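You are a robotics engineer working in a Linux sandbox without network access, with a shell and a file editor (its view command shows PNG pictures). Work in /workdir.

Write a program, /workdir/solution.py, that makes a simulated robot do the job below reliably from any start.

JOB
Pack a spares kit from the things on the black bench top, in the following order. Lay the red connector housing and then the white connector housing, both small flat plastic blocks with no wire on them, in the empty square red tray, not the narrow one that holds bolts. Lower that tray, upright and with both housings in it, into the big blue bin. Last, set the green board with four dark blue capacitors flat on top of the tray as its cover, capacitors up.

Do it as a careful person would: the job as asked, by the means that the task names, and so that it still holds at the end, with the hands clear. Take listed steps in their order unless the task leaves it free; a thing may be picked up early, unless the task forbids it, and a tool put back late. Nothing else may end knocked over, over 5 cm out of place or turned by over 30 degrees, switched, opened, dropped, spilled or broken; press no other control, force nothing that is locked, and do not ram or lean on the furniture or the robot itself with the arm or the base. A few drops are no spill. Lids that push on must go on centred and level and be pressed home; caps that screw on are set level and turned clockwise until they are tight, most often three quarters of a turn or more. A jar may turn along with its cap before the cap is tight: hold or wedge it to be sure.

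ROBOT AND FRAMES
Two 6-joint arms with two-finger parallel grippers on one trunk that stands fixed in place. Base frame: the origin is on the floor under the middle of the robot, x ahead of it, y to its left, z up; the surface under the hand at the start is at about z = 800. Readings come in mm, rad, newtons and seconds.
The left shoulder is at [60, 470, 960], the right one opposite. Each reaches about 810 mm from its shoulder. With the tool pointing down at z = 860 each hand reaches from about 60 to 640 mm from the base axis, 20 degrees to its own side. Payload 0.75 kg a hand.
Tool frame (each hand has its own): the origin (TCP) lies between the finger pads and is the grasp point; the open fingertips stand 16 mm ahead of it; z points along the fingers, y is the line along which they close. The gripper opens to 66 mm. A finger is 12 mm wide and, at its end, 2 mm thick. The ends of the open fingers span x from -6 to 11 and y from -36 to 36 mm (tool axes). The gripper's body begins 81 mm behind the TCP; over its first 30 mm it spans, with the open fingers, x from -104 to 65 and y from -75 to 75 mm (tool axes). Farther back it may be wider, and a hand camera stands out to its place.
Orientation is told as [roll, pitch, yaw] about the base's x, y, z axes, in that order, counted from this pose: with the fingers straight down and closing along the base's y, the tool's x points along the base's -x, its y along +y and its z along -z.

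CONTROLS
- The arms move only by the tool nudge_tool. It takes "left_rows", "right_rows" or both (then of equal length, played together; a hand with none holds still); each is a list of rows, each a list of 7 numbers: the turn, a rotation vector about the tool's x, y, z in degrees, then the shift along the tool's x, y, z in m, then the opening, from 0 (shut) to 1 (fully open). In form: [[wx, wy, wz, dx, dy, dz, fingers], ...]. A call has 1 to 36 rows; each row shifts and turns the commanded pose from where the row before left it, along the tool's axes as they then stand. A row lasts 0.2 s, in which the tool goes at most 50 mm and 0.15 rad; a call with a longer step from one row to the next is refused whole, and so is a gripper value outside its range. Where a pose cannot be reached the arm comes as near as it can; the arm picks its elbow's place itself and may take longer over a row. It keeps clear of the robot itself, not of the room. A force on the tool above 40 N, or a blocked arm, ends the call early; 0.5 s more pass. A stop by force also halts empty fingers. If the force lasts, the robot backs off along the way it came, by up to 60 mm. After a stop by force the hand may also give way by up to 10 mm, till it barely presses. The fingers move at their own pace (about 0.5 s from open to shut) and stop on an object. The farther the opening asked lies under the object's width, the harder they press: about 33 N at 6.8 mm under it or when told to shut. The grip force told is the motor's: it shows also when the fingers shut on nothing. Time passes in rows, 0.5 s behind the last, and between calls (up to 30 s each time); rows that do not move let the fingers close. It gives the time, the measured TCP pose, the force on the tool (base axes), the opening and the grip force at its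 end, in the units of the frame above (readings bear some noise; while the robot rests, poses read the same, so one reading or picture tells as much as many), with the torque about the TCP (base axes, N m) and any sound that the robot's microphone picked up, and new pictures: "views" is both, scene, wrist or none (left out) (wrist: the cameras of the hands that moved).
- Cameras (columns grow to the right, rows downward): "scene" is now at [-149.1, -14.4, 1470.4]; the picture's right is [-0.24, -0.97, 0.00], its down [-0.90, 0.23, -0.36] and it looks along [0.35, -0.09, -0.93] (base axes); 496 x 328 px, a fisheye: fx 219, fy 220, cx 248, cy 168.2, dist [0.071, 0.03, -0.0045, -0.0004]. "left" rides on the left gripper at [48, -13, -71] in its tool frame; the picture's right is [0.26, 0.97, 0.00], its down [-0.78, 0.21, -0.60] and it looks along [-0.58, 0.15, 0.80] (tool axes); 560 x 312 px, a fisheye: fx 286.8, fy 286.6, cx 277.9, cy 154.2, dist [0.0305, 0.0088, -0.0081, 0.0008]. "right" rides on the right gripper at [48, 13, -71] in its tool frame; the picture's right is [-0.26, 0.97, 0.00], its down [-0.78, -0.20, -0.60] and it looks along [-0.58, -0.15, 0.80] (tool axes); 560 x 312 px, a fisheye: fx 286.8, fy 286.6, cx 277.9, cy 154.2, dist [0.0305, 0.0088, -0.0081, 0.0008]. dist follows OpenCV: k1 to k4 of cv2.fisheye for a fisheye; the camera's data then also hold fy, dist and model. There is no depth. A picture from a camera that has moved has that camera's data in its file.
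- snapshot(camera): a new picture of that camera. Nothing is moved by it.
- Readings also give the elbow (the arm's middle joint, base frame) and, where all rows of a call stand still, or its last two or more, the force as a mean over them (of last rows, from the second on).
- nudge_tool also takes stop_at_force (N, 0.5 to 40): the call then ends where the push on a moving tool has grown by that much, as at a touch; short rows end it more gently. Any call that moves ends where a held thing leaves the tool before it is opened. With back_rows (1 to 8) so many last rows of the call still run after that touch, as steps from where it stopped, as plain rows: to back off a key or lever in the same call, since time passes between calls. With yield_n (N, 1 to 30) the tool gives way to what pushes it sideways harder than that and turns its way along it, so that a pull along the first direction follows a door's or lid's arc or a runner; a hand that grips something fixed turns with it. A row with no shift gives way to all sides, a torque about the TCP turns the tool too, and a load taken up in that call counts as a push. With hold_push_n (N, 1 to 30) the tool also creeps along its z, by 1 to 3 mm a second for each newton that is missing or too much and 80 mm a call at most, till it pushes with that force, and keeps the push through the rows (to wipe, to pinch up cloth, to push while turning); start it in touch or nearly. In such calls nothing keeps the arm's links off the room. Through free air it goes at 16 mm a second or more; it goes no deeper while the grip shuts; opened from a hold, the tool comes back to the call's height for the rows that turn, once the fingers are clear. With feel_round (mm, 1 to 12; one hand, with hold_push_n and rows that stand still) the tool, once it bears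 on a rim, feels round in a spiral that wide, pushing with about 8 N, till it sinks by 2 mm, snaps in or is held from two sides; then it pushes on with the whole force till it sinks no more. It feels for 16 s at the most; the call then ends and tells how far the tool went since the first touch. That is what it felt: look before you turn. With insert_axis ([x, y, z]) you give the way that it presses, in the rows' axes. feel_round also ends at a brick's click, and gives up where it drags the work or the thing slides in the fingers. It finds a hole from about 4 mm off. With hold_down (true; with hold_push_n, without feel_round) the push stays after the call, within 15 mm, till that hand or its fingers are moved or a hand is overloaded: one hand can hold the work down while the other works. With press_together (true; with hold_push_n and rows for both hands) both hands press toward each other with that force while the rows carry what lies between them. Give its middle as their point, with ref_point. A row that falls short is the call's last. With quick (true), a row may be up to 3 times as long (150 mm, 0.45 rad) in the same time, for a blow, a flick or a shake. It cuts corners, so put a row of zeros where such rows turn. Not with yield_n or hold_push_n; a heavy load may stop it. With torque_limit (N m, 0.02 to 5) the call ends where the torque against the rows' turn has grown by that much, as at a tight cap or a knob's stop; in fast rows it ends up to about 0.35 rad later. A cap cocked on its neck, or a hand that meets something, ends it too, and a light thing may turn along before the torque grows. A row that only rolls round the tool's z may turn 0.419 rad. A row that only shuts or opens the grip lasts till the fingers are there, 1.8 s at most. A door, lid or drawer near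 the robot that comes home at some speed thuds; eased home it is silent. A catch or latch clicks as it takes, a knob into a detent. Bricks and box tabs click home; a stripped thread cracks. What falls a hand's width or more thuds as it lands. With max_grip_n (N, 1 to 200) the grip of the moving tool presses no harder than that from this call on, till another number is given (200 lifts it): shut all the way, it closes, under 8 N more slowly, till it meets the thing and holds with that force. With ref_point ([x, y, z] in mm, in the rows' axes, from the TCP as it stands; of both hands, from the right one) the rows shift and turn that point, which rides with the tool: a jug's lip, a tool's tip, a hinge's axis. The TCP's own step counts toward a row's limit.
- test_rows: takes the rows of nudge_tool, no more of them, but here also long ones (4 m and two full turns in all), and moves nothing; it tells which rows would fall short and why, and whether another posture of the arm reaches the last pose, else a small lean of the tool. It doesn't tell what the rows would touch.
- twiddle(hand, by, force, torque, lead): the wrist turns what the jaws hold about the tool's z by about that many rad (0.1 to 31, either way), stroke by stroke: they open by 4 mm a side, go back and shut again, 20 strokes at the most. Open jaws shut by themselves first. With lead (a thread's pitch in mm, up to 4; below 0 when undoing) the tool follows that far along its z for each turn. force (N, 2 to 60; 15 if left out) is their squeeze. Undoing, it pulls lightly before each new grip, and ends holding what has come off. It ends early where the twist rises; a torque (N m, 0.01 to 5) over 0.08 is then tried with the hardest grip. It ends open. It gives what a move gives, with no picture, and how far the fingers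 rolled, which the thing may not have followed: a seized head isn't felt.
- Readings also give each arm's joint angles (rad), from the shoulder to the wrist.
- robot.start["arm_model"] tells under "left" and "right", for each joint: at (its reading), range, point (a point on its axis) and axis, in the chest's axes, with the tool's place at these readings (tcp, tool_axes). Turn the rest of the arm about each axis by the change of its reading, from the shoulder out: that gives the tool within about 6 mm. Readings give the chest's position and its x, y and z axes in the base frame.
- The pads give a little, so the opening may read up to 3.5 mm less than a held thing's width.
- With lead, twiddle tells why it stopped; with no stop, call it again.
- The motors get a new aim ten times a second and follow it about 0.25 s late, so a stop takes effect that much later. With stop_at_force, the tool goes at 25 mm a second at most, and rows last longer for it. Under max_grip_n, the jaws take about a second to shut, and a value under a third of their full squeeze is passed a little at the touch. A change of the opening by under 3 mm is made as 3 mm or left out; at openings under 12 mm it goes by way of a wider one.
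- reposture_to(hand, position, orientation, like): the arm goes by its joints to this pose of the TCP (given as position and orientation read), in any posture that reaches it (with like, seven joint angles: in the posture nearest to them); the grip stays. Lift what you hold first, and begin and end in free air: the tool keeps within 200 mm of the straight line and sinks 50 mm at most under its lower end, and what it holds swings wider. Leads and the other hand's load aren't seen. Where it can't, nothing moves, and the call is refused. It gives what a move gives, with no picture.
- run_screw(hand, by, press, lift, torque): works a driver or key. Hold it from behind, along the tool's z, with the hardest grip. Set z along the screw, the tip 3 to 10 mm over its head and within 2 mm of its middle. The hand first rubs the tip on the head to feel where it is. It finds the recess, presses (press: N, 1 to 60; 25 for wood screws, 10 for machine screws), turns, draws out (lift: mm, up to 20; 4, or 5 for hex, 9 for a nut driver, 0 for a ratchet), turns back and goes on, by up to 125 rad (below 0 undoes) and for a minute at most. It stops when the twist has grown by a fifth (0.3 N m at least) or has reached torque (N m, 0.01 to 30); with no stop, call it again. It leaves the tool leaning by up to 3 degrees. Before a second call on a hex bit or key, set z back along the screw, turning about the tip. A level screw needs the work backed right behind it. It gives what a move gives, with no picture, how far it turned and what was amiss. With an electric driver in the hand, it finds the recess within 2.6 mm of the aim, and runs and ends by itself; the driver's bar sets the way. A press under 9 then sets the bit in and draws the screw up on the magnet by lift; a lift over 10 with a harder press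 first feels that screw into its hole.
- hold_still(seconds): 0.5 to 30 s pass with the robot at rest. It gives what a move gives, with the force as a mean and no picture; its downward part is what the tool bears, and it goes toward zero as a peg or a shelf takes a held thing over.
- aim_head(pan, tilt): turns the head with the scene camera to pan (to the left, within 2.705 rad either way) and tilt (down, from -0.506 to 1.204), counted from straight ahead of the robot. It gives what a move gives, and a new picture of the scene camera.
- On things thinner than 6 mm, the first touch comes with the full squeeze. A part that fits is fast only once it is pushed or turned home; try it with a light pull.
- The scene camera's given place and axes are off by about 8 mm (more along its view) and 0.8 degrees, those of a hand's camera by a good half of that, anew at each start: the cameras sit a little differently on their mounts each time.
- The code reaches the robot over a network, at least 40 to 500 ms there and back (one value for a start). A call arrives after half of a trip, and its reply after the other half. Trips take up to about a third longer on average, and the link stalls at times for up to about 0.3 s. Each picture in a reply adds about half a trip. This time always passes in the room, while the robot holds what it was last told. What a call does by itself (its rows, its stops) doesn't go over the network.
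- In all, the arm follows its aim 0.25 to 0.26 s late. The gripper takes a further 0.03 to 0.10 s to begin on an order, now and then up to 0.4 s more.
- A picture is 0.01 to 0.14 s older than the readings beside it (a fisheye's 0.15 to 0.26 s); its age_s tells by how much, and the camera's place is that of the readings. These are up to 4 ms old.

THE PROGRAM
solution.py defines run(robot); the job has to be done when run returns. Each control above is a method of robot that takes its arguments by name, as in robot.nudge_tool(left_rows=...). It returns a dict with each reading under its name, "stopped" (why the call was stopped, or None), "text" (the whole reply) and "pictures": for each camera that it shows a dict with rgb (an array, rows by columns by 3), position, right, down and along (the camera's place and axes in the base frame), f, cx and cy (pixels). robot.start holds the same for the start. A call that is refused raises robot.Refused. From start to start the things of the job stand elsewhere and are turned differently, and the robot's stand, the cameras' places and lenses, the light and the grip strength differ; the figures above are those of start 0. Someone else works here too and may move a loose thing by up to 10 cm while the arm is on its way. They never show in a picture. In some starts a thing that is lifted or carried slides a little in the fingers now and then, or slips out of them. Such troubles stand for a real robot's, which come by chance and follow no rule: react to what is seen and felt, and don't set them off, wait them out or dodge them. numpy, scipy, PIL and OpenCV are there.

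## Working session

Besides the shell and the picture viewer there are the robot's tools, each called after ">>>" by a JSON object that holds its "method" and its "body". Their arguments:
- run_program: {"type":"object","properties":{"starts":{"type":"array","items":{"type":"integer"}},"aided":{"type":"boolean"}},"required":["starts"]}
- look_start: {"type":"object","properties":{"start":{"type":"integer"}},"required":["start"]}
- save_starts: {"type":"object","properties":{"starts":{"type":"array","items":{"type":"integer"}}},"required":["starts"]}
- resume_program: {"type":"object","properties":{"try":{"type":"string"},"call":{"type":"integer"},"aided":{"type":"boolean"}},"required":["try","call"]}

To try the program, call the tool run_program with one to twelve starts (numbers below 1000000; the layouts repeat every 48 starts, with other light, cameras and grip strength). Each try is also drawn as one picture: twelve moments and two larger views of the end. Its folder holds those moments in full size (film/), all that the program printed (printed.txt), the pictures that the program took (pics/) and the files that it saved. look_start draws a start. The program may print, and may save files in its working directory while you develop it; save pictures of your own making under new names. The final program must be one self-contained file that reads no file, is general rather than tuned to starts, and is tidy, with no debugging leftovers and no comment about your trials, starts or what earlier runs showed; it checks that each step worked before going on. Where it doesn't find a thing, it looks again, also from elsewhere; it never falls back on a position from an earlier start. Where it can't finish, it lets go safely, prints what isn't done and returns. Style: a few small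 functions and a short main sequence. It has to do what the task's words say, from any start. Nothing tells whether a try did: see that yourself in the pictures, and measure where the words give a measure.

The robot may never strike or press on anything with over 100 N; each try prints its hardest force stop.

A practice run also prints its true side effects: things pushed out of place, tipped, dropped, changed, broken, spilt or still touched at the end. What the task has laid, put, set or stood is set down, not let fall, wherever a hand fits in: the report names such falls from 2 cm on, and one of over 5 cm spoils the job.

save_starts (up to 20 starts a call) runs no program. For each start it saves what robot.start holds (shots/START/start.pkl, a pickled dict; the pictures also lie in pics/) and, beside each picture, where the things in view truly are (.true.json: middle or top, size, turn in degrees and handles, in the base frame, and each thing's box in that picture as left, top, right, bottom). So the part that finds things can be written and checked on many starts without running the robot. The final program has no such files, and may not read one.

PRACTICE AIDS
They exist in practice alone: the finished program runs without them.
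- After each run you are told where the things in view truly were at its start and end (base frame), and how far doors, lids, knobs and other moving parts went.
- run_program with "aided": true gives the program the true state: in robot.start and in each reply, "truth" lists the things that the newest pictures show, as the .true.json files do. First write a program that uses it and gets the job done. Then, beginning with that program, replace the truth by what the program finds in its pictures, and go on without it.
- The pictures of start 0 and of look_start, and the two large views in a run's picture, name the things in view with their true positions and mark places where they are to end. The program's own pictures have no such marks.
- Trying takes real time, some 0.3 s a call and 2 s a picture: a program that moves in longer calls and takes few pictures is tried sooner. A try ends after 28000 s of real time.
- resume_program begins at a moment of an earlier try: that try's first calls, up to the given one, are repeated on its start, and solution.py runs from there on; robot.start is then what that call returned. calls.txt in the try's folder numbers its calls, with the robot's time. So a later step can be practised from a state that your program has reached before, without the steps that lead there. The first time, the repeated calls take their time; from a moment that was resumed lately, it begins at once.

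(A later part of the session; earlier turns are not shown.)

>>> {"method": "run_program", "body": {"starts": [0,2,3,5,6,7,8,9,10,11,12,13], "aided": true}}

```text
start 0: the program ran to its end; ended at 394 s after 207 calls; force stops 0; side effects: none; picture: runs/010_start0/film.png
truly, at the start (base frame, mm): connector housing middle [283.0, 168.0, 804.0], turned 25.0 degrees; red connector tray top [508.0, -72.0, 803.0], turned 175.0 degrees; connector housing middle [302.0, 3.0, 804.0], turned 146.0 degrees; red connector tray middle [508.0, -72.0, 811.0], turned 175.0 degrees; blue rework bin middle [403.0, -374.0, 840.0], turned -88.0 degrees; capacitor board middle [432.0, 202.0, 825.0], turned 176.0 degrees
truly, at the end (base frame, mm): red connector tray top [367.0, -375.0, 807.0], turned -87.0 degrees; red connector tray middle [367.0, -375.0, 815.0], turned -87.0 degrees; blue rework bin middle [403.0, -374.0, 840.0], turned -88.0 degrees; capacitor board middle [368.0, -374.0, 851.0], turned 94.0 degrees; first spare panel lamp wire connector middle [310.0, -638.0, 1009.0], turned -117.0 degrees; first spare panel arc force wire connector middle [327.0, -685.0, 1054.0], turned -136.0 degrees; first spare panel arc force twisted wires middle [315.0, -700.0, 1018.0]; first spare panel current twisted wires middle [281.0, -716.0, 1015.0]; first spare panel current wire connector middle [277.0, -753.0, 1022.0], turned -109.0 degrees; front panel middle [280.0, -712.0, 905.0], turned -90.0 degrees; first spare panel meter twisted wires middle [340.0, -760.0, 1044.0]; bare chassis fan rotor middle [484.0, -676.0, 923.0], turned to -0.0 degrees (shut 0.0, open 360.0); bare chassis breaker toggle middle [485.0, -651.0, 838.0], turned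 to -25.0 degrees (shut -25.0, open 25.0); brass nut middle [590.0, 280.0, 807.0], turned -80.0 degrees; hex bolt middle [595.0, 295.0, 808.0], turned -109.0 degrees; bare chassis middle [478.0, -810.0, 910.0], turned -90.0 degrees
truly, parts that move: bare chassis fan rotor turns from 0 (shut) to 360 (open) degrees: -0 at the start, -0 to -0 on the way, -0 at the end; bare chassis breaker toggle turns from -25 (shut) to 25 (open) degrees: -25 at the start, -25 to -25 on the way, -25 at the end; left pallet stop turns from 0 (shut) to 175 (open) degrees: -0 at the start, -0 to -0 on the way, -0 at the end; driver bit slides from 0 (shut) to 3 (open) mm: 0 at the start, 0 to 0 on the way, 0 at the end; current knob turns from -135 (shut) to 135 (open) degrees: 0 at the start, 0 to 0 on the way, 0 at the end; right pallet stop turns from 0 (shut) to 175 (open) degrees: -0 at the start, -0 to -0 on the way, -0 at the end; driver direction switch turns from 0 (shut) to 90 (open) degrees: 0 at the start, 0 to 0 on the way, 0 at the end; red air valve turns from 0 (shut) to 90 (open) degrees: -0 at the start, -0 to -0 on the way, -0 at the end

start 2: the program ran to its end; ended at 272 s after 176 calls; force stops 0; side effects: none; picture: runs/010_start2/film.png
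truly, at the start (base frame, mm): connector housing middle [274.0, 75.0, 804.0], turned 91.0 degrees; red connector tray top [452.0, 71.0, 803.0], turned 14.0 degrees; connector housing middle [217.0, 61.0, 804.0], turned -62.0 degrees; red connector tray middle [452.0, 71.0, 811.0], turned 14.0 degrees; blue rework bin middle [410.0, -335.0, 840.0], turned 79.0 degrees; capacitor board middle [380.0, 341.0, 825.0], turned 100.0 degrees; brass nut middle [540.0, 280.0, 807.0], turned -80.0 degrees; hex bolt middle [545.0, 295.0, 808.0], turned -109.0 degrees; hex bolt middle [560.0, 275.0, 808.0], turned -74.0 degrees; red bolt tray middle [569.0, 288.0, 811.0], turned -91.0 degrees; brass nut middle [569.0, 303.0, 807.0], turned 172.0 degrees; hex bolt middle [580.0, 296.0, 808.0], turned 155.0 degrees; sleeved lead connector middle [612.0, 139.0, 803.0], turned 162.0 degrees; hex bolt middle [595.0, 285.0, 808.0], turned 149.0 degrees; red lead middle [689.0, 146.0, 817.0]
truly, at the end (base frame, mm): connector housing middle [374.0, -344.0, 812.0], turned -104.0 degrees; red connector tray top [375.0, -328.0, 807.0], turned 79.0 degrees; red connector tray middle [375.0, -328.0, 815.0], turned 79.0 degrees; blue rework bin middle [410.0, -335.0, 840.0], turned 79.0 degrees; capacitor board middle [376.0, -331.0, 851.0], turned 79.0 degrees; first spare panel lamp wire connector middle [260.0, -638.0, 1009.0], turned -117.0 degrees; first spare panel lamp twisted wires middle [257.0, -672.0, 1002.0]; first spare panel arc force wire connector middle [277.0, -685.0, 1054.0], turned -136.0 degrees; first spare panel arc force twisted wires middle [265.0, -700.0, 1018.0]; first spare panel current twisted wires middle [231.0, -716.0, 1015.0]; bare chassis fan rotor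 middle [434.0, -676.0, 923.0], turned to -0.0 degrees (shut 0.0, open 360.0); front panel middle [230.0, -712.0, 905.0], turned -90.0 degrees; first spare panel meter twisted wires middle [290.0, -760.0, 1044.0]; bare chassis breaker toggle middle [435.0, -651.0, 838.0], turned to -25.0 degrees (shut -25.0, open 25.0); brass nut middle [540.0, 280.0, 807.0], turned -80.0 degrees; hex bolt middle [545.0, 295.0, 808.0], turned -109.0 degrees
truly, parts that move: bare chassis fan rotor turns from 0 (shut) to 360 (open) degrees: -0 at the start, -0 to -0 on the way, -0 at the end; bare chassis breaker toggle turns from -25 (shut) to 25 (open) degrees: -25 at the start, -25 to -25 on the way, -25 at the end; driver bit slides from 0 (shut) to 3 (open) mm: 0 at the start, 0 to 0 on the way, 0 at the end; left pallet stop turns from 0 (shut) to 175 (open) degrees: -0 at the start, -0 to -0 on the way, -0 at the end; right pallet stop turns from 0 (shut) to 175 (open) degrees: -0 at the start, -0 to -0 on the way, -0 at the end; driver direction switch turns from 0 (shut) to 90 (open) degrees: 0 at the start, 0 to 0 on the way, 0 at the end; coupler sleeve slides from 0 (shut) to 4 (open) mm: -0 at the start, -0 to -0 on the way, -0 at the end

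start 3: the program ran to its end; ended at 302 s after 186 calls; force stops 0; side effects: none; picture: runs/010_start3/film.png
truly, at the start (base frame, mm): connector housing middle [425.0, 178.0, 804.0], turned -22.0 degrees; red connector tray top [461.0, 23.0, 803.0], turned -47.0 degrees; connector housing middle [346.0, 88.0, 804.0], turned -23.0 degrees; red connector tray middle [461.0, 23.0, 811.0], turned -47.0 degrees; blue rework bin middle [445.0, -321.0, 840.0], turned 118.0 degrees; capacitor board middle [314.0, 318.0, 825.0], turned 9.0 degrees; brass nut middle [540.0, 280.0, 807.0], turned -80.0 degrees; hex bolt middle [545.0, 295.0, 808.0], turned -109.0 degrees; hex bolt middle [560.0, 275.0, 808.0], turned -74.0 degrees; red bolt tray middle [569.0, 288.0, 811.0], turned -91.0 degrees; brass nut middle [569.0, 303.0, 807.0], turned 172.0 degrees; hex bolt middle [580.0, 296.0, 808.0], turned 155.0 degrees
truly, at the end (base frame, mm): red connector tray top [415.0, -339.0, 807.0], turned 118.0 degrees; red connector tray middle [415.0, -339.0, 815.0], turned 118.0 degrees; blue rework bin middle [445.0, -321.0, 840.0], turned 118.0 degrees; capacitor board middle [418.0, -337.0, 851.0], turned -60.0 degrees; first spare panel lamp wire connector middle [260.0, -638.0, 1009.0], turned -117.0 degrees; first spare panel lamp twisted wires middle [257.0, -672.0, 1002.0]; first spare panel arc force wire connector middle [277.0, -685.0, 1054.0], turned -136.0 degrees; first spare panel arc force twisted wires middle [265.0, -700.0, 1018.0]; first spare panel current twisted wires middle [231.0, -716.0, 1015.0]; bare chassis fan rotor middle [434.0, -676.0, 923.0], turned to -0.0 degrees (shut 0.0, open 360.0); front panel middle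 [230.0, -712.0, 905.0], turned -90.0 degrees; first spare panel meter twisted wires middle [290.0, -760.0, 1044.0]; bare chassis breaker toggle middle [435.0, -651.0, 838.0], turned to -25.0 degrees (shut -25.0, open 25.0); brass nut middle [540.0, 280.0, 807.0], turned -80.0 degrees; hex bolt middle [545.0, 295.0, 808.0], turned -109.0 degrees; brass nut middle [569.0, 303.0, 807.0], turned 172.0 degrees
truly, parts that move: bare chassis fan rotor turns from 0 (shut) to 360 (open) degrees: -0 at the start, -0 to -0 on the way, -0 at the end; bare chassis breaker toggle turns from -25 (shut) to 25 (open) degrees: -25 at the start, -25 to -25 on the way, -25 at the end; driver bit slides from 0 (shut) to 3 (open) mm: 0 at the start, 0 to 0 on the way, 0 at the end; right pallet stop turns from 0 (shut) to 175 (open) degrees: -0 at the start, -0 to -0 on the way, -0 at the end; driver direction switch turns from 0 (shut) to 90 (open) degrees: 0 at the start, 0 to 0 on the way, 0 at the end; coupler sleeve slides from 0 (shut) to 4 (open) mm: -0 at the start, -0 to -0 on the way, -0 at the end
148 Trying again: the board is not where it was.

start 5: the program ran to its end; ended at 290 s after 183 calls; force stops 0; side effects: none; picture: runs/010_start5/film.png
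truly, at the start (base frame, mm): connector housing middle [318.0, -59.0, 804.0], turned 125.0 degrees; red connector tray top [443.0, 22.0, 803.0], turned -97.0 degrees; connector housing middle [323.0, 46.0, 804.0], turned -64.0 degrees; red connector tray middle [443.0, 22.0, 811.0], turned -97.0 degrees; blue rework bin middle [477.0, -246.0, 840.0], turned -173.0 degrees; capacitor board middle [460.0, 362.0, 825.0], turned 146.0 degrees
truly, at the end (base frame, mm): connector housing middle [464.0, -296.0, 812.0], turned 35.0 degrees; red connector tray top [483.0, -276.0, 807.0], turned -172.0 degrees; connector housing middle [496.0, -264.0, 812.0], turned -99.0 degrees; red connector tray middle [483.0, -276.0, 815.0], turned -172.0 degrees; blue rework bin middle [477.0, -246.0, 840.0], turned -173.0 degrees; capacitor board middle [480.0, -272.0, 851.0], turned 11.0 degrees; first spare panel lamp wire connector middle [310.0, -638.0, 1009.0], turned -117.0 degrees; first spare panel arc force wire connector middle [327.0, -685.0, 1054.0], turned -136.0 degrees; first spare panel arc force twisted wires middle [315.0, -700.0, 1018.0]; first spare panel current twisted wires middle [281.0, -716.0, 1015.0]; first spare panel current wire connector middle [277.0, -753.0, 1022.0], turned -109.0 degrees; front panel middle [280.0, -712.0, 905.0], turned -90.0 degrees; first spare panel meter twisted wires middle [340.0, -760.0, 1044.0]; bare chassis fan rotor middle [484.0, -676.0, 923.0], turned to -0.0 degrees (shut 0.0, open 360.0); bare chassis breaker toggle middle [485.0, -651.0, 838.0], turned to -25.0 degrees (shut -25.0, open 25.0); brass nut middle [590.0, 280.0, 807.0], turned -80.0 degrees
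truly, parts that move: bare chassis fan rotor turns from 0 (shut) to 360 (open) degrees: -0 at the start, -0 to -0 on the way, -0 at the end; bare chassis breaker toggle turns from -25 (shut) to 25 (open) degrees: -25 at the start, -25 to -25 on the way, -25 at the end; right pallet stop turns from 0 (shut) to 175 (open) degrees: -0 at the start, -0 to -0 on the way, -0 at the end; driver bit slides from 0 (shut) to 3 (open) mm: 0 at the start, 0 to 0 on the way, 0 at the end; current knob turns from -135 (shut) to 135 (open) degrees: 0 at the start, 0 to 0 on the way, 0 at the end; driver direction switch turns from 0 (shut) to 90 (open) degrees: 0 at the start, 0 to 0 on the way, 0 at the end; left pallet stop turns from 0 (shut) to 175 (open) degrees: -0 at the start, -0 to -0 on the way, -0 at the end; coupler sleeve slides from 0 (shut) to 4 (open) mm: -0 at the start, -0 to -0 on the way, -0 at the end

start 6: the program ran to its end; ended at 279 s after 170 calls; force stops 0; side effects: none; picture: runs/010_start6/film.png
truly, at the start (base frame, mm): connector housing middle [399.0, 54.0, 804.0], turned -99.0 degrees; red connector tray top [481.0, -62.0, 803.0], turned 39.0 degrees; connector housing middle [320.0, -121.0, 804.0], turned -87.0 degrees; red connector tray middle [481.0, -62.0, 811.0], turned 39.0 degrees; blue rework bin middle [381.0, -361.0, 840.0], turned -147.0 degrees; capacitor board middle [460.0, 340.0, 825.0], turned 63.0 degrees; first spare panel lamp wire connector middle [310.0, -638.0, 1009.0], turned -117.0 degrees; first spare panel lamp twisted wires middle [307.0, -672.0, 1002.0]
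truly, at the end (base frame, mm): connector housing middle [409.0, -407.0, 812.0], turned 124.0 degrees; red connector tray top [398.0, -390.0, 807.0], turned -56.0 degrees; connector housing middle [389.0, -377.0, 812.0], turned 123.0 degrees; red connector tray middle [398.0, -390.0, 815.0], turned -56.0 degrees; blue rework bin middle [381.0, -361.0, 840.0], turned -147.0 degrees; capacitor board middle [399.0, -388.0, 851.0], turned -54.0 degrees; first spare panel lamp wire connector middle [310.0, -638.0, 1009.0], turned -117.0 degrees; first spare panel lamp twisted wires middle [307.0, -672.0, 1002.0]; first spare panel arc force wire connector middle [328.0, -685.0, 1054.0], turned -136.0 degrees; first spare panel arc force twisted wires middle [315.0, -699.0, 1018.0]; first spare panel current twisted wires middle [281.0, -716.0, 1015.0]; first spare panel current wire connector middle [277.0, -752.0, 1022.0], turned -109.0 degrees; front panel middle [280.0, -712.0, 905.0], turned -90.0 degrees; first spare panel meter twisted wires middle [340.0, -760.0, 1044.0]; bare chassis fan rotor middle [484.0, -676.0, 923.0], turned to -0.0 degrees (shut 0.0, open 360.0); bare chassis breaker toggle middle [485.0, -651.0, 838.0], turned to -25.0 degrees (shut -25.0, open 25.0)
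truly, parts that move: bare chassis fan rotor turns from 0 (shut) to 360 (open) degrees: -0 at the start, -0 to -0 on the way, -0 at the end; bare chassis breaker toggle turns from -25 (shut) to 25 (open) degrees: -25 at the start, -25 to -25 on the way, -25 at the end; driver bit slides from 0 (shut) to 3 (open) mm: 0 at the start, 0 to 0 on the way, 0 at the end; current knob turns from -135 (shut) to 135 (open) degrees: 0 at the start, 0 to 0 on the way, 0 at the end; right pallet stop turns from 0 (shut) to 175 (open) degrees: -0 at the start, -0 to -0 on the way, -0 at the end; driver direction switch turns from 0 (shut) to 90 (open) degrees: 0 at the start, 0 to 0 on the way, 0 at the end

start 7: the program ran to its end; ended at 295 s after 180 calls; force stops 0; side effects: cap board on the floor; cap board was dropped, not set down; capacitor board was let fall 79 cm into its place; picture: runs/010_start7/film.png
truly, at the start (base frame, mm): connector housing middle [370.0, -101.0, 804.0], turned 66.0 degrees; red connector tray top [478.0, -81.0, 803.0], turned 169.0 degrees; connector housing middle [311.0, -71.0, 804.0], turned 6.0 degrees; red connector tray middle [478.0, -81.0, 811.0], turned 169.0 degrees; blue rework bin middle [377.0, -357.0, 840.0], turned -66.0 degrees; capacitor board middle [432.0, 81.0, 825.0], turned 6.0 degrees; first spare panel lamp wire connector middle [310.0, -688.0, 1009.0], turned -117.0 degrees; first spare panel lamp twisted wires middle [307.0, -722.0, 1002.0]; first spare panel arc force wire connector middle [328.0, -735.0, 1054.0], turned -136.0 degrees; first spare panel arc force twisted wires middle [315.0, -749.0, 1018.0]; first spare panel current twisted wires middle [281.0, -766.0, 1015.0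]
truly, at the end (base frame, mm): connector housing middle [363.0, -370.0, 812.0], turned 23.0 degrees; red connector tray top [344.0, -374.0, 807.0], turned 23.0 degrees; connector housing middle [330.0, -381.0, 812.0], turned -157.0 degrees; red connector tray middle [344.0, -374.0, 815.0], turned 23.0 degrees; blue rework bin middle [377.0, -357.0, 840.0], turned -66.0 degrees; first spare panel lamp wire connector middle [310.0, -688.0, 1009.0], turned -117.0 degrees; first spare panel lamp twisted wires middle [307.0, -722.0, 1002.0]; first spare panel arc force wire connector middle [328.0, -735.0, 1054.0], turned -136.0 degrees; first spare panel arc force twisted wires middle [315.0, -749.0, 1018.0]; first spare panel current twisted wires middle [281.0, -766.0, 1015.0]; front panel middle [280.0, -762.0, 905.0], turned -90.0 degrees; first spare panel current wire connector middle [277.0, -802.0, 1022.0], turned -109.0 degrees; bare chassis fan rotor middle [484.0, -726.0, 923.0], turned to -0.0 degrees (shut 0.0, open 360.0); first spare panel meter twisted wires middle [340.0, -810.0, 1044.0]; hand brush middle [310.0, 820.0, 839.0], turned -86.0 degrees; bare chassis breaker toggle middle [485.0, -701.0, 838.0], turned to -25.0 degrees (shut -25.0, open 25.0)
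truly, parts that move: bare chassis fan rotor turns from 0 (shut) to 360 (open) degrees: -0 at the start, -0 to -0 on the way, -0 at the end; bare chassis breaker toggle turns from -25 (shut) to 25 (open) degrees: -25 at the start, -25 to -25 on the way, -25 at the end; driver bit slides from 0 (shut) to 3 (open) mm: 0 at the start, 0 to 0 on the way, 0 at the end; current knob turns from -135 (shut) to 135 (open) degrees: 0 at the start, 0 to 0 on the way, 0 at the end; right pallet stop turns from 0 (shut) to 175 (open) degrees: -0 at the start, -0 to -0 on the way, -0 at the end; coupler sleeve slides from 0 (shut) to 4 (open) mm: -0 at the start, -0 to -0 on the way, -0 at the end; driver direction switch turns from 0 (shut) to 90 (open) degrees: 0 at the start, 0 to 0 on the way, 0 at the end; left pallet stop turns from 0 (shut) to 175 (open) degrees: -0 at the start, -0 to -0 on the way, -0 at the end
112 Trying again: the board is not where it was.
179 Giving up: the board is not to be found.
180 Not done: the board is not in its place.

start 8: the program ran to its end; ended at 599 s after 312 calls; force stops 0; side effects: none; picture: runs/010_start8/film.png
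truly, at the start (base frame, mm): connector housing middle [311.0, 35.0, 804.0], turned 116.0 degrees; red connector tray top [462.0, 114.0, 803.0], turned -132.0 degrees; connector housing middle [309.0, -101.0, 804.0], turned 152.0 degrees; red connector tray middle [462.0, 114.0, 811.0], turned -132.0 degrees; blue rework bin middle [392.0, -398.0, 840.0], turned 67.0 degrees; capacitor board middle [249.0, 162.0, 825.0], turned 77.0 degrees; brass nut middle [540.0, 230.0, 807.0], turned -80.0 degrees; hex bolt middle [545.0, 245.0, 808.0], turned -109.0 degrees; hex bolt middle [560.0, 225.0, 808.0], turned -74.0 degrees; red bolt tray middle [569.0, 238.0, 811.0], turned -91.0 degrees; brass nut middle [569.0, 253.0, 807.0], turned 172.0 degrees; hex bolt middle [580.0, 246.0, 808.0], turned 155.0 degrees; hex bolt middle [595.0, 235.0, 808.0], turned 149.0 degrees
truly, at the end (base frame, mm): red connector tray top [363.0, -386.0, 807.0], turned -115.0 degrees; red connector tray middle [363.0, -386.0, 815.0], turned -115.0 degrees; blue rework bin middle [392.0, -398.0, 840.0], turned 67.0 degrees; capacitor board middle [365.0, -390.0, 851.0], turned 66.0 degrees; first spare panel lamp wire connector middle [260.0, -688.0, 1009.0], turned -117.0 degrees; first spare panel lamp twisted wires middle [257.0, -722.0, 1002.0]; first spare panel arc force twisted wires middle [265.0, -749.0, 1018.0]; first spare panel current twisted wires middle [231.0, -766.0, 1015.0]; bare chassis fan rotor middle [434.0, -726.0, 923.0], turned to -0.0 degrees (shut 0.0, open 360.0); front panel middle [230.0, -762.0, 905.0], turned -90.0 degrees; hex bolt middle [545.0, 245.0, 808.0], turned -109.0 degrees; brass nut middle [540.0, 230.0, 807.0], turned -80.0 degrees;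 bare chassis breaker toggle middle [435.0, -701.0, 838.0], turned to -25.0 degrees (shut -25.0, open 25.0); first spare panel meter twisted wires middle [290.0, -810.0, 1044.0]; brass nut middle [569.0, 253.0, 807.0], turned 172.0 degrees; hex bolt middle [560.0, 225.0, 808.0], turned -74.0 degrees
truly, parts that move: bare chassis fan rotor turns from 0 (shut) to 360 (open) degrees: -0 at the start, -0 to -0 on the way, -0 at the end; bare chassis breaker toggle turns from -25 (shut) to 25 (open) degrees: -25 at the start, -25 to -25 on the way, -25 at the end; left pallet stop turns from 0 (shut) to 175 (open) degrees: -0 at the start, -0 to -0 on the way, -0 at the end; driver bit slides from 0 (shut) to 3 (open) mm: 0 at the start, 0 to 0 on the way, 0 at the end; fan rotor turns from 0 (shut) to 360 (open) degrees: -0 at the start, -0 to -0 on the way, -0 at the end; right pallet stop turns from 0 (shut) to 175 (open) degrees: -0 at the start, -0 to -0 on the way, -0 at the end; red air valve turns from 0 (shut) to 90 (open) degrees: -0 at the start, -0 to -0 on the way, -0 at the end; driver direction switch turns from 0 (shut) to 90 (open) degrees: 0 at the start, 0 to 0 on the way, 0 at the end
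61 Trying again: the white housing is not where it was.
76 Trying again: the white housing is not where it was.
91 Trying again: the white housing is not where it was.
106 Trying again: the white housing is not where it was.
121 Trying again: the white housing is not where it was.
136 Trying again: the white housing is not where it was.
151 Trying again: the white housing is not where it was.
267 Trying again: the board is not where it was.

start 9: the program ran to its end; ended at 659 s after 349 calls; force stops 0; side effects: cap board on the floor; picture: runs/010_start9/film.png
truly, at the start (base frame, mm): connector housing middle [309.0, 149.0, 804.0], turned 60.0 degrees; red connector tray top [484.0, -14.0, 803.0], turned 14.0 degrees; connector housing middle [336.0, -63.0, 804.0], turned 84.0 degrees; red connector tray middle [484.0, -14.0, 811.0], turned 14.0 degrees; blue rework bin middle [477.0, -284.0, 840.0], turned 60.0 degrees; capacitor board middle [417.0, 242.0, 825.0], turned -46.0 degrees; hex bolt middle [595.0, 245.0, 808.0], turned -109.0 degrees; hex bolt middle [610.0, 225.0, 808.0], turned -74.0 degrees
truly, at the end (base frame, mm): connector housing middle [519.0, -326.0, 812.0], turned -105.0 degrees; red connector tray top [512.0, -304.0, 807.0], turned -29.0 degrees; connector housing middle [504.0, -302.0, 812.0], turned -28.0 degrees; red connector tray middle [512.0, -304.0, 815.0], turned -29.0 degrees; blue rework bin middle [477.0, -284.0, 840.0], turned 60.0 degrees; capacitor board middle [371.0, 88.0, 25.0], turned -25.0 degrees; first spare panel current twisted wires middle [281.0, -766.0, 1015.0]; front panel middle [280.0, -762.0, 905.0], turned -90.0 degrees; bare chassis fan rotor middle [484.0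, -726.0, 923.0], turned to -0.0 degrees (shut 0.0, open 360.0); first spare panel meter twisted wires middle [340.0, -810.0, 1044.0]; hand brush middle [310.0, 820.0, 839.0], turned -86.0 degrees
truly, parts that move: bare chassis fan rotor turns from 0 (shut) to 360 (open) degrees: -0 at the start, -0 to -0 on the way, -0 at the end; bare chassis breaker toggle turns from -25 (shut) to 25 (open) degrees: -25 at the start, -25 to -25 on the way, -25 at the end; right pallet stop turns from 0 (shut) to 175 (open) degrees: -0 at the start, -0 to -0 on the way, -0 at the end; driver bit slides from 0 (shut) to 3 (open) mm: 0 at the start, 0 to 0 on the way, 0 at the end; current knob turns from -135 (shut) to 135 (open) degrees: 0 at the start, 0 to 0 on the way, 0 at the end; driver direction switch turns from 0 (shut) to 90 (open) degrees: 0 at the start, 0 to 0 on the way, 0 at the end; breaker toggle turns from -25 (shut) to 25 (open) degrees: -25 at the start, -25 to -25 on the way, -25 at the end; coupler sleeve slides from 0 (shut) to 4 (open) mm: -0 at the start, -0 to -0 on the way, -0 at the end
98 Trying again: the right arm stopped short: stopped in row 7 (right hand): the held thing left the tool; the commanded pose is now the measured one.
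190 Trying again: the board is not where it was.
215 Trying again: the board is not where it was.
240 Trying again: the board is not where it was.
265 Trying again: the board is not where it was.
290 Trying again: the board is not where it was.
315 Trying again: the board is not where it was.
348 Giving up: the board is not to be found.
349 Not done: the board is not in its place.

start 10: the program ran to its end; ended at 616 s after 305 calls; force stops 0; side effects: tray nut was pushed out of place; tray bolt was pushed out of place; tray bolt was pushed out of place; tray nut was pushed out of place; bolt tray was pushed out of place; tray bolt was pushed out of place; picture: runs/010_start10/film.png
truly, at the start (base frame, mm): connector housing middle [304.0, 68.0, 804.0], turned -152.0 degrees; red connector tray top [435.0, 41.0, 803.0], turned 68.0 degrees; connector housing middle [219.0, -98.0, 804.0], turned -18.0 degrees; red connector tray middle [435.0, 41.0, 811.0], turned 68.0 degrees; blue rework bin middle [472.0, -327.0, 840.0], turned -150.0 degrees; capacitor board middle [362.0, 358.0, 825.0], turned 72.0 degrees; brass nut middle [540.0, 280.0, 807.0], turned -80.0 degrees; hex bolt middle [560.0, 275.0, 808.0], turned -74.0 degrees; red bolt tray middle [569.0, 288.0, 811.0], turned -91.0 degrees
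truly, at the end (base frame, mm): 
truly, parts that move: bare chassis fan rotor turns from 0 (shut) to 360 (open) degrees: -0 at the start, -0 to -0 on the way, -0 at the end; right pallet stop turns from 0 (shut) to 175 (open) degrees: -0 at the start, -0 to -0 on the way, -0 at the end; bare chassis breaker toggle turns from -25 (shut) to 25 (open) degrees: -25 at the start, -25 to -25 on the way, -25 at the end; driver bit slides from 0 (shut) to 3 (open) mm: 0 at the start, 0 to 0 on the way, 0 at the end; driver direction switch turns from 0 (shut) to 90 (open) degrees: 0 at the start, 0 to 0 on the way, 0 at the end; coupler sleeve slides from 0 (shut) to 4 (open) mm: -0 at the start, -0 to -0 on the way, -0 at the end; current knob turns from -135 (shut) to 135 (open) degrees: 0 at the start, 0 to 0 on the way, 0 at the end; fan rotor turns from 0 (shut) to 360 (open) degrees: -0 at the start, -0 to -0 on the way, -0 at the end
100 Trying again: the right arm stopped short: stopped in row 7 (right hand): the held thing left the tool; the commanded pose is now the measured one.
190 Trying again: the fingers met something above the red housing.
206 Trying again: the fingers met something above the red housing.
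226 Trying again: the red housing slipped out of the fingers.
304 Giving up: the red housing is not to be found.
305 Not done: the red housing is not in its place.
305 Not done: the white housing is not in its place.
305 Not done: the board is not in its place.

start 11: the program ran to its end; ended at 554 s after 280 calls; force stops 2, the hardest at 40 N; side effects: none; picture: runs/010_start11/film.png
truly, at the start (base frame, mm): connector housing middle [277.0, 137.0, 804.0], turned 0.0 degrees; red connector tray top [466.0, 97.0, 803.0], turned 115.0 degrees; connector housing middle [248.0, 102.0, 804.0], turned -114.0 degrees; red connector tray middle [466.0, 97.0, 811.0], turned 115.0 degrees; blue rework bin middle [419.0, -182.0, 840.0], turned 82.0 degrees; capacitor board middle [340.0, 279.0, 825.0], turned 53.0 degrees; brass nut middle [540.0, 280.0, 807.0], turned -80.0 degrees; hex bolt middle [545.0, 295.0, 808.0], turned -109.0 degrees; hex bolt middle [560.0, 275.0, 808.0], turned -74.0 degrees; red bolt tray middle [569.0, 288.0, 811.0], turned -91.0 degrees; brass nut middle [569.0, 303.0, 807.0], turned 172.0 degrees; hex bolt middle [580.0, 296.0, 808.0], turned 155.0 degrees; hex bolt middle [595.0, 285.0, 808.0], turned 149.0 degrees; sleeved lead connector middle [612.0, 139.0, 803.0], turned 162.0 degrees
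truly, at the end (base frame, mm): connector housing middle [451.0, -167.0, 812.0], turned -96.0 degrees; red connector tray top [452.0, -182.0, 807.0], turned 84.0 degrees; connector housing middle [448.0, -201.0, 812.0], turned 176.0 degrees; red connector tray middle [452.0, -182.0, 815.0], turned 84.0 degrees; blue rework bin middle [419.0, -182.0, 840.0], turned 82.0 degrees; capacitor board middle [451.0, -182.0, 851.0], turned 85.0 degrees; first spare panel lamp wire connector middle [260.0, -638.0, 1009.0], turned -117.0 degrees; first spare panel lamp twisted wires middle [257.0, -672.0, 1002.0]; first spare panel arc force wire connector middle [277.0, -685.0, 1054.0], turned -136.0 degrees; first spare panel arc force twisted wires middle [265.0, -700.0, 1018.0]; first spare panel current twisted wires middle [231.0, -716.0, 1015.0]; bare chassis fan rotor middle [434.0, -676.0, 923.0], turned to -0.0 degrees (shut 0.0, open 360.0); front panel middle [230.0, -712.0, 905.0], turned -90.0 degrees; first spare panel meter twisted wires middle [290.0, -760.0, 1044.0]; brass nut middle [540.0, 280.0, 807.0], turned -80.0 degrees; hex bolt middle [545.0, 295.0, 808.0], turned -109.0 degrees
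truly, parts that move: left pallet stop turns from 0 (shut) to 175 (open) degrees: -0 at the start, -0 to -0 on the way, -0 at the end; driver bit slides from 0 (shut) to 3 (open) mm: 0 at the start, 0 to 0 on the way, 0 at the end; current knob turns from -135 (shut) to 135 (open) degrees: 0 at the start, 0 to 0 on the way, 0 at the end; right pallet stop turns from 0 (shut) to 175 (open) degrees: -0 at the start, -0 to -0 on the way, -0 at the end; bare chassis fan rotor turns from 0 (shut) to 360 (open) degrees: -0 at the start, -0 to -0 on the way, -0 at the end; bare chassis breaker toggle turns from -25 (shut) to 25 (open) degrees: -25 at the start, -25 to -25 on the way, -25 at the end; driver direction switch turns from 0 (shut) to 90 (open) degrees: 0 at the start, 0 to 0 on the way, 0 at the end; coupler sleeve slides from 0 (shut) to 4 (open) mm: -0 at the start, -0 to -0 on the way, -0 at the end
134 Trying again: the left arm stopped short: stopped in row 1 (left hand): the held thing left the tool; the commanded pose is now the measured one.
191 Trying again: the board is not where it was.
237 Trying again: the right arm stopped short: stopped in row 6 (right hand): the force on the tool passed its limit at 40 N (the readings are from after the stop); the commanded pose is now the measured one.

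start 12: the program ran to its end; ended at 348 s after 173 calls; force stops 0; side effects: none; picture: runs/010_start12/film.png
truly, at the start (base frame, mm): connector housing middle [355.0, -31.0, 804.0], turned 130.0 degrees; red connector tray top [470.0, 29.0, 803.0], turned -161.0 degrees; connector housing middle [326.0, -167.0, 804.0], turned -151.0 degrees; red connector tray middle [470.0, 29.0, 811.0], turned -161.0 degrees; blue rework bin middle [369.0, -351.0, 840.0], turned 78.0 degrees; capacitor board middle [397.0, 296.0, 825.0], turned -9.0 degrees; bare chassis fan rotor middle [434.0, -676.0, 923.0], turned to -0.0 degrees (shut 0.0, open 360.0); brass nut middle [540.0, 280.0, 807.0], turned -80.0 degrees; bare chassis breaker toggle middle [435.0, -651.0, 838.0], turned to -25.0 degrees (shut -25.0, open 25.0); right pallet stop middle [708.0, -317.0, 800.0], turned to -0.0 degrees (shut 0.0, open 175.0); hex bolt middle [545.0, 295.0, 808.0], turned -109.0 degrees; hex bolt middle [560.0, 275.0, 808.0], turned -74.0 degrees; current knob middle [787.0, -196.0, 960.0], turned to 0.0 degrees (shut -135.0, open 135.0); spade terminal middle [608.0, 212.0, 803.0], turned 134.0 degrees; red bolt tray middle [569.0, 288.0, 811.0], turned -91.0 degrees; driver bit middle [694.0, -114.0, 818.0], slid to 0.0 (shut 0.0, open 3.0)
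truly, at the end (base frame, mm): red connector tray middle [337.0, -344.0, 815.0], turned -13.0 degrees; blue rework bin middle [369.0, -351.0, 840.0], turned 78.0 degrees; capacitor board middle [342.0, -347.0, 851.0], turned -13.0 degrees; first spare panel lamp wire connector middle [260.0, -638.0, 1009.0], turned -117.0 degrees; first spare panel lamp twisted wires middle [257.0, -672.0, 1002.0]; first spare panel arc force wire connector middle [277.0, -685.0, 1054.0], turned -136.0 degrees; first spare panel arc force twisted wires middle [265.0, -700.0, 1018.0]; first spare panel current twisted wires middle [231.0, -716.0, 1015.0]; bare chassis fan rotor middle [434.0, -676.0, 923.0], turned to -0.0 degrees (shut 0.0, open 360.0); front panel middle [230.0, -712.0, 905.0], turned -90.0 degrees; first spare panel meter twisted wires middle [290.0, -760.0, 1044.0]; bare chassis breaker toggle middle [435.0, -651.0, 838.0], turned to -25.0 degrees (shut -25.0, open 25.0); brass nut middle [540.0, 280.0, 807.0], turned -80.0 degrees; hex bolt middle [545.0, 295.0, 808.0], turned -109.0 degrees; brass nut middle [569.0, 303.0, 807.0], turned 172.0 degrees; hex bolt middle [560.0, 275.0, 808.0], turned -74.0 degrees
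truly, parts that move: bare chassis fan rotor turns from 0 (shut) to 360 (open) degrees: -0 at the start, -0 to -0 on the way, -0 at the end; bare chassis breaker toggle turns from -25 (shut) to 25 (open) degrees: -25 at the start, -25 to -25 on the way, -25 at the end; right pallet stop turns from 0 (shut) to 175 (open) degrees: -0 at the start, -0 to -0 on the way, -0 at the end; current knob turns from -135 (shut) to 135 (open) degrees: 0 at the start, 0 to 0 on the way, 0 at the end; driver bit slides from 0 (shut) to 3 (open) mm: 0 at the start, 0 to 0 on the way, 0 at the end; driver direction switch turns from 0 (shut) to 90 (open) degrees: 0 at the start, 0 to 0 on the way, 0 at the end; coupler sleeve slides from 0 (shut) to 4 (open) mm: -0 at the start, -0 to -0 on the way, -0 at the end

start 13: the program ran to its end; ended at 344 s after 222 calls; force stops 0; side effects: none; picture: runs/010_start13/film.png
truly, at the start (base frame, mm): connector housing middle [347.0, -106.0, 804.0], turned -105.0 degrees; red connector tray top [445.0, -30.0, 803.0], turned -90.0 degrees; connector housing middle [432.0, -127.0, 804.0], turned -13.0 degrees; red connector tray middle [445.0, -30.0, 811.0], turned -90.0 degrees; blue rework bin middle [355.0, -306.0, 840.0], turned 174.0 degrees; capacitor board middle [465.0, 121.0, 825.0], turned -18.0 degrees; brass nut middle [540.0, 230.0, 807.0], turned -80.0 degrees; hex bolt middle [545.0, 245.0, 808.0], turned -109.0 degrees; hex bolt middle [560.0, 225.0, 808.0], turned -74.0 degrees; red bolt tray middle [569.0, 238.0, 811.0], turned -91.0 degrees; spade terminal middle [608.0, 162.0, 803.0], turned 134.0 degrees; brass nut middle [569.0, 253.0, 807.0], turned 172.0 degrees; hex bolt middle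 [580.0, 246.0, 808.0], turned 155.0 degrees; hex bolt middle [595.0, 235.0, 808.0], turned 149.0 degrees
truly, at the end (base frame, mm): connector housing middle [368.0, -339.0, 812.0], turned -2.0 degrees; red connector tray top [350.0, -336.0, 807.0], turned 176.0 degrees; connector housing middle [334.0, -334.0, 812.0], turned 83.0 degrees; red connector tray middle [350.0, -336.0, 815.0], turned 176.0 degrees; blue rework bin middle [355.0, -306.0, 840.0], turned 175.0 degrees; capacitor board middle [350.0, -334.0, 851.0], turned -1.0 degrees; first spare panel lamp wire connector middle [260.0, -688.0, 1009.0], turned -117.0 degrees; first spare panel lamp twisted wires middle [257.0, -722.0, 1002.0]; first spare panel arc force wire connector middle [278.0, -735.0, 1054.0], turned -136.0 degrees; first spare panel arc force twisted wires middle [265.0, -749.0, 1018.0]; first spare panel current twisted wires middle [231.0, -766.0, 1015.0]; bare chassis fan rotor middle [434.0, -726.0, 923.0], turned to -0.0 degrees (shut 0.0, open 360.0); front panel middle [230.0, -762.0, 905.0], turned -90.0 degrees; bare chassis breaker toggle middle [435.0, -701.0, 838.0], turned to -25.0 degrees (shut -25.0, open 25.0); hex bolt middle [545.0, 245.0, 808.0], turned -109.0 degrees; brass nut middle [540.0, 230.0, 807.0], turned -80.0 degrees
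truly, parts that move: bare chassis fan rotor turns from 0 (shut) to 360 (open) degrees: -0 at the start, -0 to -0 on the way, -0 at the end; left pallet stop turns from 0 (shut) to 175 (open) degrees: -0 at the start, -0 to -0 on the way, -0 at the end; bare chassis breaker toggle turns from -25 (shut) to 25 (open) degrees: -25 at the start, -25 to -25 on the way, -25 at the end; driver bit slides from 0 (shut) to 3 (open) mm: 0 at the start, 0 to 0 on the way, 0 at the end; right pallet stop turns from 0 (shut) to 175 (open) degrees: -0 at the start, -0 to -0 on the way, -0 at the end; current knob turns from -135 (shut) to 135 (open) degrees: 0 at the start, 0 to 0 on the way, 0 at the end; driver direction switch turns from 0 (shut) to 90 (open) degrees: 0 at the start, 0 to 0 on the way, 0 at the end; breaker toggle turns from -25 (shut) to 25 (open) degrees: -25 at the start, -25 to -25 on the way, -25 at the end
124 Trying again: the left arm stopped short: stopped in row 8 (left hand): the held thing left the tool; the commanded pose is now the measured one.
147 Trying again: the board is not where it was.
176 Trying again: the left arm stopped short: stopped in row 9 (left hand): the held thing left the tool; the commanded pose is now the measured one.
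```

```bash
cd /workdir && cat > nt.sh <<'E'
awk -v a=$2 -v b=$3 '$1>=a && $1<=b' runs/$1/notes.txt | sed 's/ tw \[.*//; s/  */ /g' | cut -c1-170
E
sh nt.sh 010_start7 106 180; echo; sh nt.sh 010_start9 85 200 
```

```text
106 sight r white r130 first 0.55/1.00 best 0.93/1.00 at [ 335.8 -382.3 807.1] yaw 24.6 tilt 0.1 moved 8.6 err [ 5.8 -1.3] 1.6
108 sight l board r130 first 0.97/1.00 best 0.97/1.00 at [435. 83.1 800. ] yaw 5.2 tilt 0.0 moved 1.2 err [3. 2.1] -0.8
108 PICK left board grasp [0] lean 0 open 66.0 t 164.2
111 sight l board r0 first 0.04/0.70 best 0.04/0.70 NONE
112 grip 66.0 gap 65.9 force 0.1
112 PRINT Trying again: the board is not where it was.
116 sight r bin r130 first 1.00/0.60 best 1.00/0.60 at [ 380.9 -360.2 800. ] yaw 113.0 tilt 0.0 moved 0.8 err [ 3.9 -3.2] -1.0
119 sight l board r130 first 0.13/1.00 best 0.93/0.82 at [453.6 168.8 800. ] yaw -2.3 tilt 0.0 moved 87.6 err [3.6 2.8] -0.3
122 sight r tray r130 first 1.00/1.00 best 1.00/1.00 at [ 348.9 -376.6 804. ] yaw 22.9 tilt 0.0 moved 0.8 err [ 4.9 -2.6] -0.1
124 sight r red h r130 first 1.00/1.00 best 1.00/1.00 at [ 368. -370.9 809.2] yaw 23.5 tilt 0.2 moved 0.2 err [ 5. -0.9] 0.5
126 sight r white r130 first 0.95/1.00 best 0.95/1.00 at [ 336.2 -381.9 807.3] yaw 23.9 tilt 0.2 moved 0.6 err [ 6.2 -0.9] 0.9
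128 sight l board r130 first 0.97/1.00 best 0.97/1.00 at [452.7 167.7 800. ] yaw -2.2 tilt 0.0 moved 1.4 err [2.7 1.7] -0.2
128 PICK left board grasp [0] lean 0 open 66.0 t 197.3
131 sight l board r0 first 0.88/0.68 best 0.88/0.68 at [453.8 169.7 798.9] yaw -2.0 tilt 0.3 moved 2.3 err [3.8 3.7] -0.0
136 lower l from [-1.5 -1.8 42.9] to [ 0.5 0.7 -1.2] lead [-0. -1.3 2.1] calls 5 stretch 483
137 grip 0 gap 60.2 force 33.1
139 carry underside [37, 55] lead [ 0.5 -4.3 10.9] gap 59.8
143 lower l from [-0. 2. 24.7] to [ 0.1 0. -0.8] lead [ 0.3 -2.3 5.5] calls 3 stretch 521
144 grip 66.0 gap 65.9 force 0.0
148 sight r bin r130 first 1.00/0.59 best 1.00/0.59 at [ 380.6 -360.3 800. ] yaw 112.9 tilt 0.0 moved 0.4 err [ 3.6 -3.3] -1.1
151 sight l board r130 first 0.02/0.85 best 0.18/0.34 NONE
156 sight r board r130 first 0.08/0.90 best 0.38/1.00 NONE
158 sight r board r130 first 0.17/1.00 best 0.17/1.00 NONE
160 sight r board r130 first 0.18/0.90 best 0.38/0.67 NONE
162 sight r board r130 first 0.05/0.85 best 0.16/0.40 NONE
164 sight r board r130 first 0.01/0.89 best 0.10/0.36 NONE
166 sight r board r130 first 0.00/0.89 best 0.00/0.89 NONE
169 sight l board r130 first 0.01/0.85 best 0.10/0.41 NONE
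171 sight l board r130 first 0.00/1.00 best 0.15/0.41 NONE
173 sight l board r130 first 0.03/1.00 best 0.07/0.58 NONE
175 sight l board r130 first 0.00/1.00 best 0.06/0.37 NONE
177 sight l board r130 first 0.04/0.99 best 0.09/0.38 NONE
179 sight l board r130 first 0.00/0.91 best 0.00/0.91 NONE
179 PRINT Giving up: the board is not to be found.
180 PRINT Not done: the board is not in its place.
180 END t 294.7 cpu 30

 85 sight r red h r130 first 0.97/1.00 best 0.97/1.00 at [501.6 -30.9 805.3] yaw -61.3 tilt 0.6 moved 0.7 err [ 1.6 -3.9] -0.3
 87 sight r white r130 first 0.80/1.00 best 0.82/1.00 at [470.1 -23.9 802.7] yaw 15.8 tilt 0.1 moved 2.3 err [ 3.1 -1.9] -0.2
 89 sight r tray r130 first 1.00/0.94 best 1.00/0.94 at [484. -18.7 800. ] yaw 13.8 tilt 0.0 moved 0.7 err [ 1. -3.7] -0.2
 89 PICK right tray grasp [35] lean 21 open 30 t 156.4
 92 sight r tray r0 first 1.00/0.45 best 1.00/0.45 at [484.3 -18.2 797.1] yaw 12.9 tilt 0.2 moved 0.5 err [ 1.3 -3.2] -1.1
 95 lower r from [-0.7 -3.3 33.2] to [0.2 0.8 0.2] lead [2.7 5.7 8.7] calls 3 stretch 525
 96 grip 0 gap 2.0 force 24.8
 97 carry underside [85] lead [0. 0. 0.] gap 0.0
 98 grip 28 gap 28.1 force 0.1
 98 PRINT Trying again: the right arm stopped short: stopped in row 7 (right hand): the held thing left the tool; the commanded pose is now the measured one.
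102 sight r bin r130 first 1.00/0.57 best 1.00/0.57 at [ 479.4 -286.6 800. ] yaw 59.3 tilt 0.0 moved 1.1 err [ 2.4 -2.6] -0.7
104 sight r tray r130 first 1.00/0.95 best 1.00/0.95 at [475. -21.3 800. ] yaw 13.1 tilt 0.0 moved 9.8 err [ 1. -3.3] 0.1
106 sight r red h r130 first 0.97/1.00 best 0.97/1.00 at [499.5 -32.6 806.9] yaw -61.3 tilt 0.5 moved 7.9 err [ 0.5 -4.6] 1.7
108 sight r white r130 first 0.50/1.00 best 0.80/1.00 at [471.3 -23.9 801.8] yaw 13.4 tilt 0.1 moved 11.3 err [ 3.3 -1.9] -1.6
110 sight r tray r130 first 1.00/0.89 best 1.00/0.89 at [474.9 -21.2 800. ] yaw 12.7 tilt 0.0 moved 0.1 err [ 0.9 -3.2] -0.3
110 PICK right tray grasp [35] lean 21 open 30 t 191.8
113 sight r tray r0 first 1.00/0.44 best 1.00/0.44 at [475.2 -21.1 797.4] yaw 12.0 tilt 0.2 moved 0.3 err [ 1.2 -3.1] -1.0
118 lower r from [-1.4 -2.7 35.1] to [1.2 2.3 1.1] lead [ 2.9 -0.3 3.9] calls 5 stretch 518
119 grip 0 gap 2.0 force 24.8
121 carry underside [88, 111] lead [ 2.4 -0.8 12.8] gap 2.0
122 sight r bin r130 first 0.78/0.23 best 0.78/0.23 at [ 480. -288.5 800.2] yaw 58.4 tilt 0.1 moved 1.9 err [ 3. -4.5] -1.6
123 carry underside [117] lead [4.1 4.7 6.7] gap 2.0
129 lower r from [-1.1 0.3 27.1] to [1.8 0.2 2.1] lead [-2.3 -2.4 -4.7] calls 5 stretch 421
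130 grip 28 gap 28.1 force 0.2
133 sight r bin r130 first 1.00/0.55 best 1.00/0.55 at [ 479. -286.2 800. ] yaw 59.4 tilt 0.0 moved 0.6 err [ 2. -2.2] -0.6
135 sight r tray r130 first 1.00/0.90 best 1.00/0.90 at [ 513.4 -304.6 804. ] yaw -29.3 tilt 0.0 moved 2.0 err [ 1.4 -0.6] -0.3
137 sight r red h r130 first 0.95/1.00 best 0.95/1.00 at [ 520.1 -327.4 810.9] yaw -106.2 tilt 0.5 moved 4.4 err [ 1.1 -1.4] -1.2
139 sight r white r130 first 1.00/1.00 best 1.00/1.00 at [ 507.8 -302.8 805.4] yaw -28.1 tilt 0.1 moved 1.8 err [ 3.8 -0.8] -0.1
142 sight l board r130 first 0.09/0.81 best 0.95/0.69 at [469.9 160.5 800. ] yaw -48.4 tilt 0.0 moved 94.9 err [-3.1 -4.5] -1.4
142 PICK left board grasp [0] lean 0 open 66.0 t 242.1
145 sight l board r0 first 0.95/0.65 best 0.95/0.65 at [473.6 165.3 801.2] yaw -48.0 tilt 0.3 moved 6.1 err [0.6 0.3] -1.0
149 sight l board r0 first 0.92/0.63 best 0.92/0.63 at [473.3 165.5 801.2] yaw -48.2 tilt 0.4 moved 0.3 err [0.3 0.5] -1.2
153 lower l from [-0.2 0.5 37.7] to [-0.2 -0. 1.2] lead [-0.7 -2.1 1.5] calls 4 stretch 504
154 grip 0 gap 60.1 force 25.0
156 carry underside [34, 57] lead [-1.9 -5.6 9.4] gap 59.7
163 lower l from [ 2.5 3.2 24.4] to [-1.3 -2.2 1.8] lead [ 1.9 5.5 -4.3] calls 6 stretch 511
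164 grip 66.0 gap 65.9 force 0.0
168 sight r bin r130 first 1.00/0.58 best 1.00/0.58 at [ 478.7 -286.3 800. ] yaw 59.3 tilt 0.0 moved 0.4 err [ 1.7 -2.3] -0.7
170 sight r board r130 first 0.03/0.83 best 0.20/0.31 NONE
175 sight r board r130 first 0.00/0.90 best 0.31/0.38 NONE
177 sight r board r130 first 0.09/0.90 best 0.85/0.32 at [ 520.2 -304.9 808. ] yaw -29.0 tilt 1.0 moved 103.2 err [ 149.2 -392.9] -4.0
179 sight r board r130 first 0.44/0.88 best 0.44/0.88 NONE
184 sight r board r130 first 0.00/0.90 best 0.27/0.47 NONE
186 sight r board r130 first 0.12/0.90 best 0.83/0.37 at [ 520. -304.9 809. ] yaw -28.8 tilt 0.9 moved 103.2 err [ 149. -392.9] -3.8
186 PICK right board grasp [0] lean 0 open 66.0 t 325.1
189 sight r board r0 first 0.21/0.74 best 0.21/0.74 NONE
190 grip 66.0 gap 65.9 force 0.0
190 PRINT Trying again: the board is not where it was.
193 sight r bin r130 first 1.00/0.57 best 1.00/0.57 at [ 478.6 -286.4 800. ] yaw 59.2 tilt 0.0 moved 0.2 err [ 1.6 -2.4] -0.8
195 sight r board r130 first 0.43/0.88 best 0.43/0.88 NONE
200 sight r board r130 first 0.00/0.90 best 0.28/0.47 NONE
```

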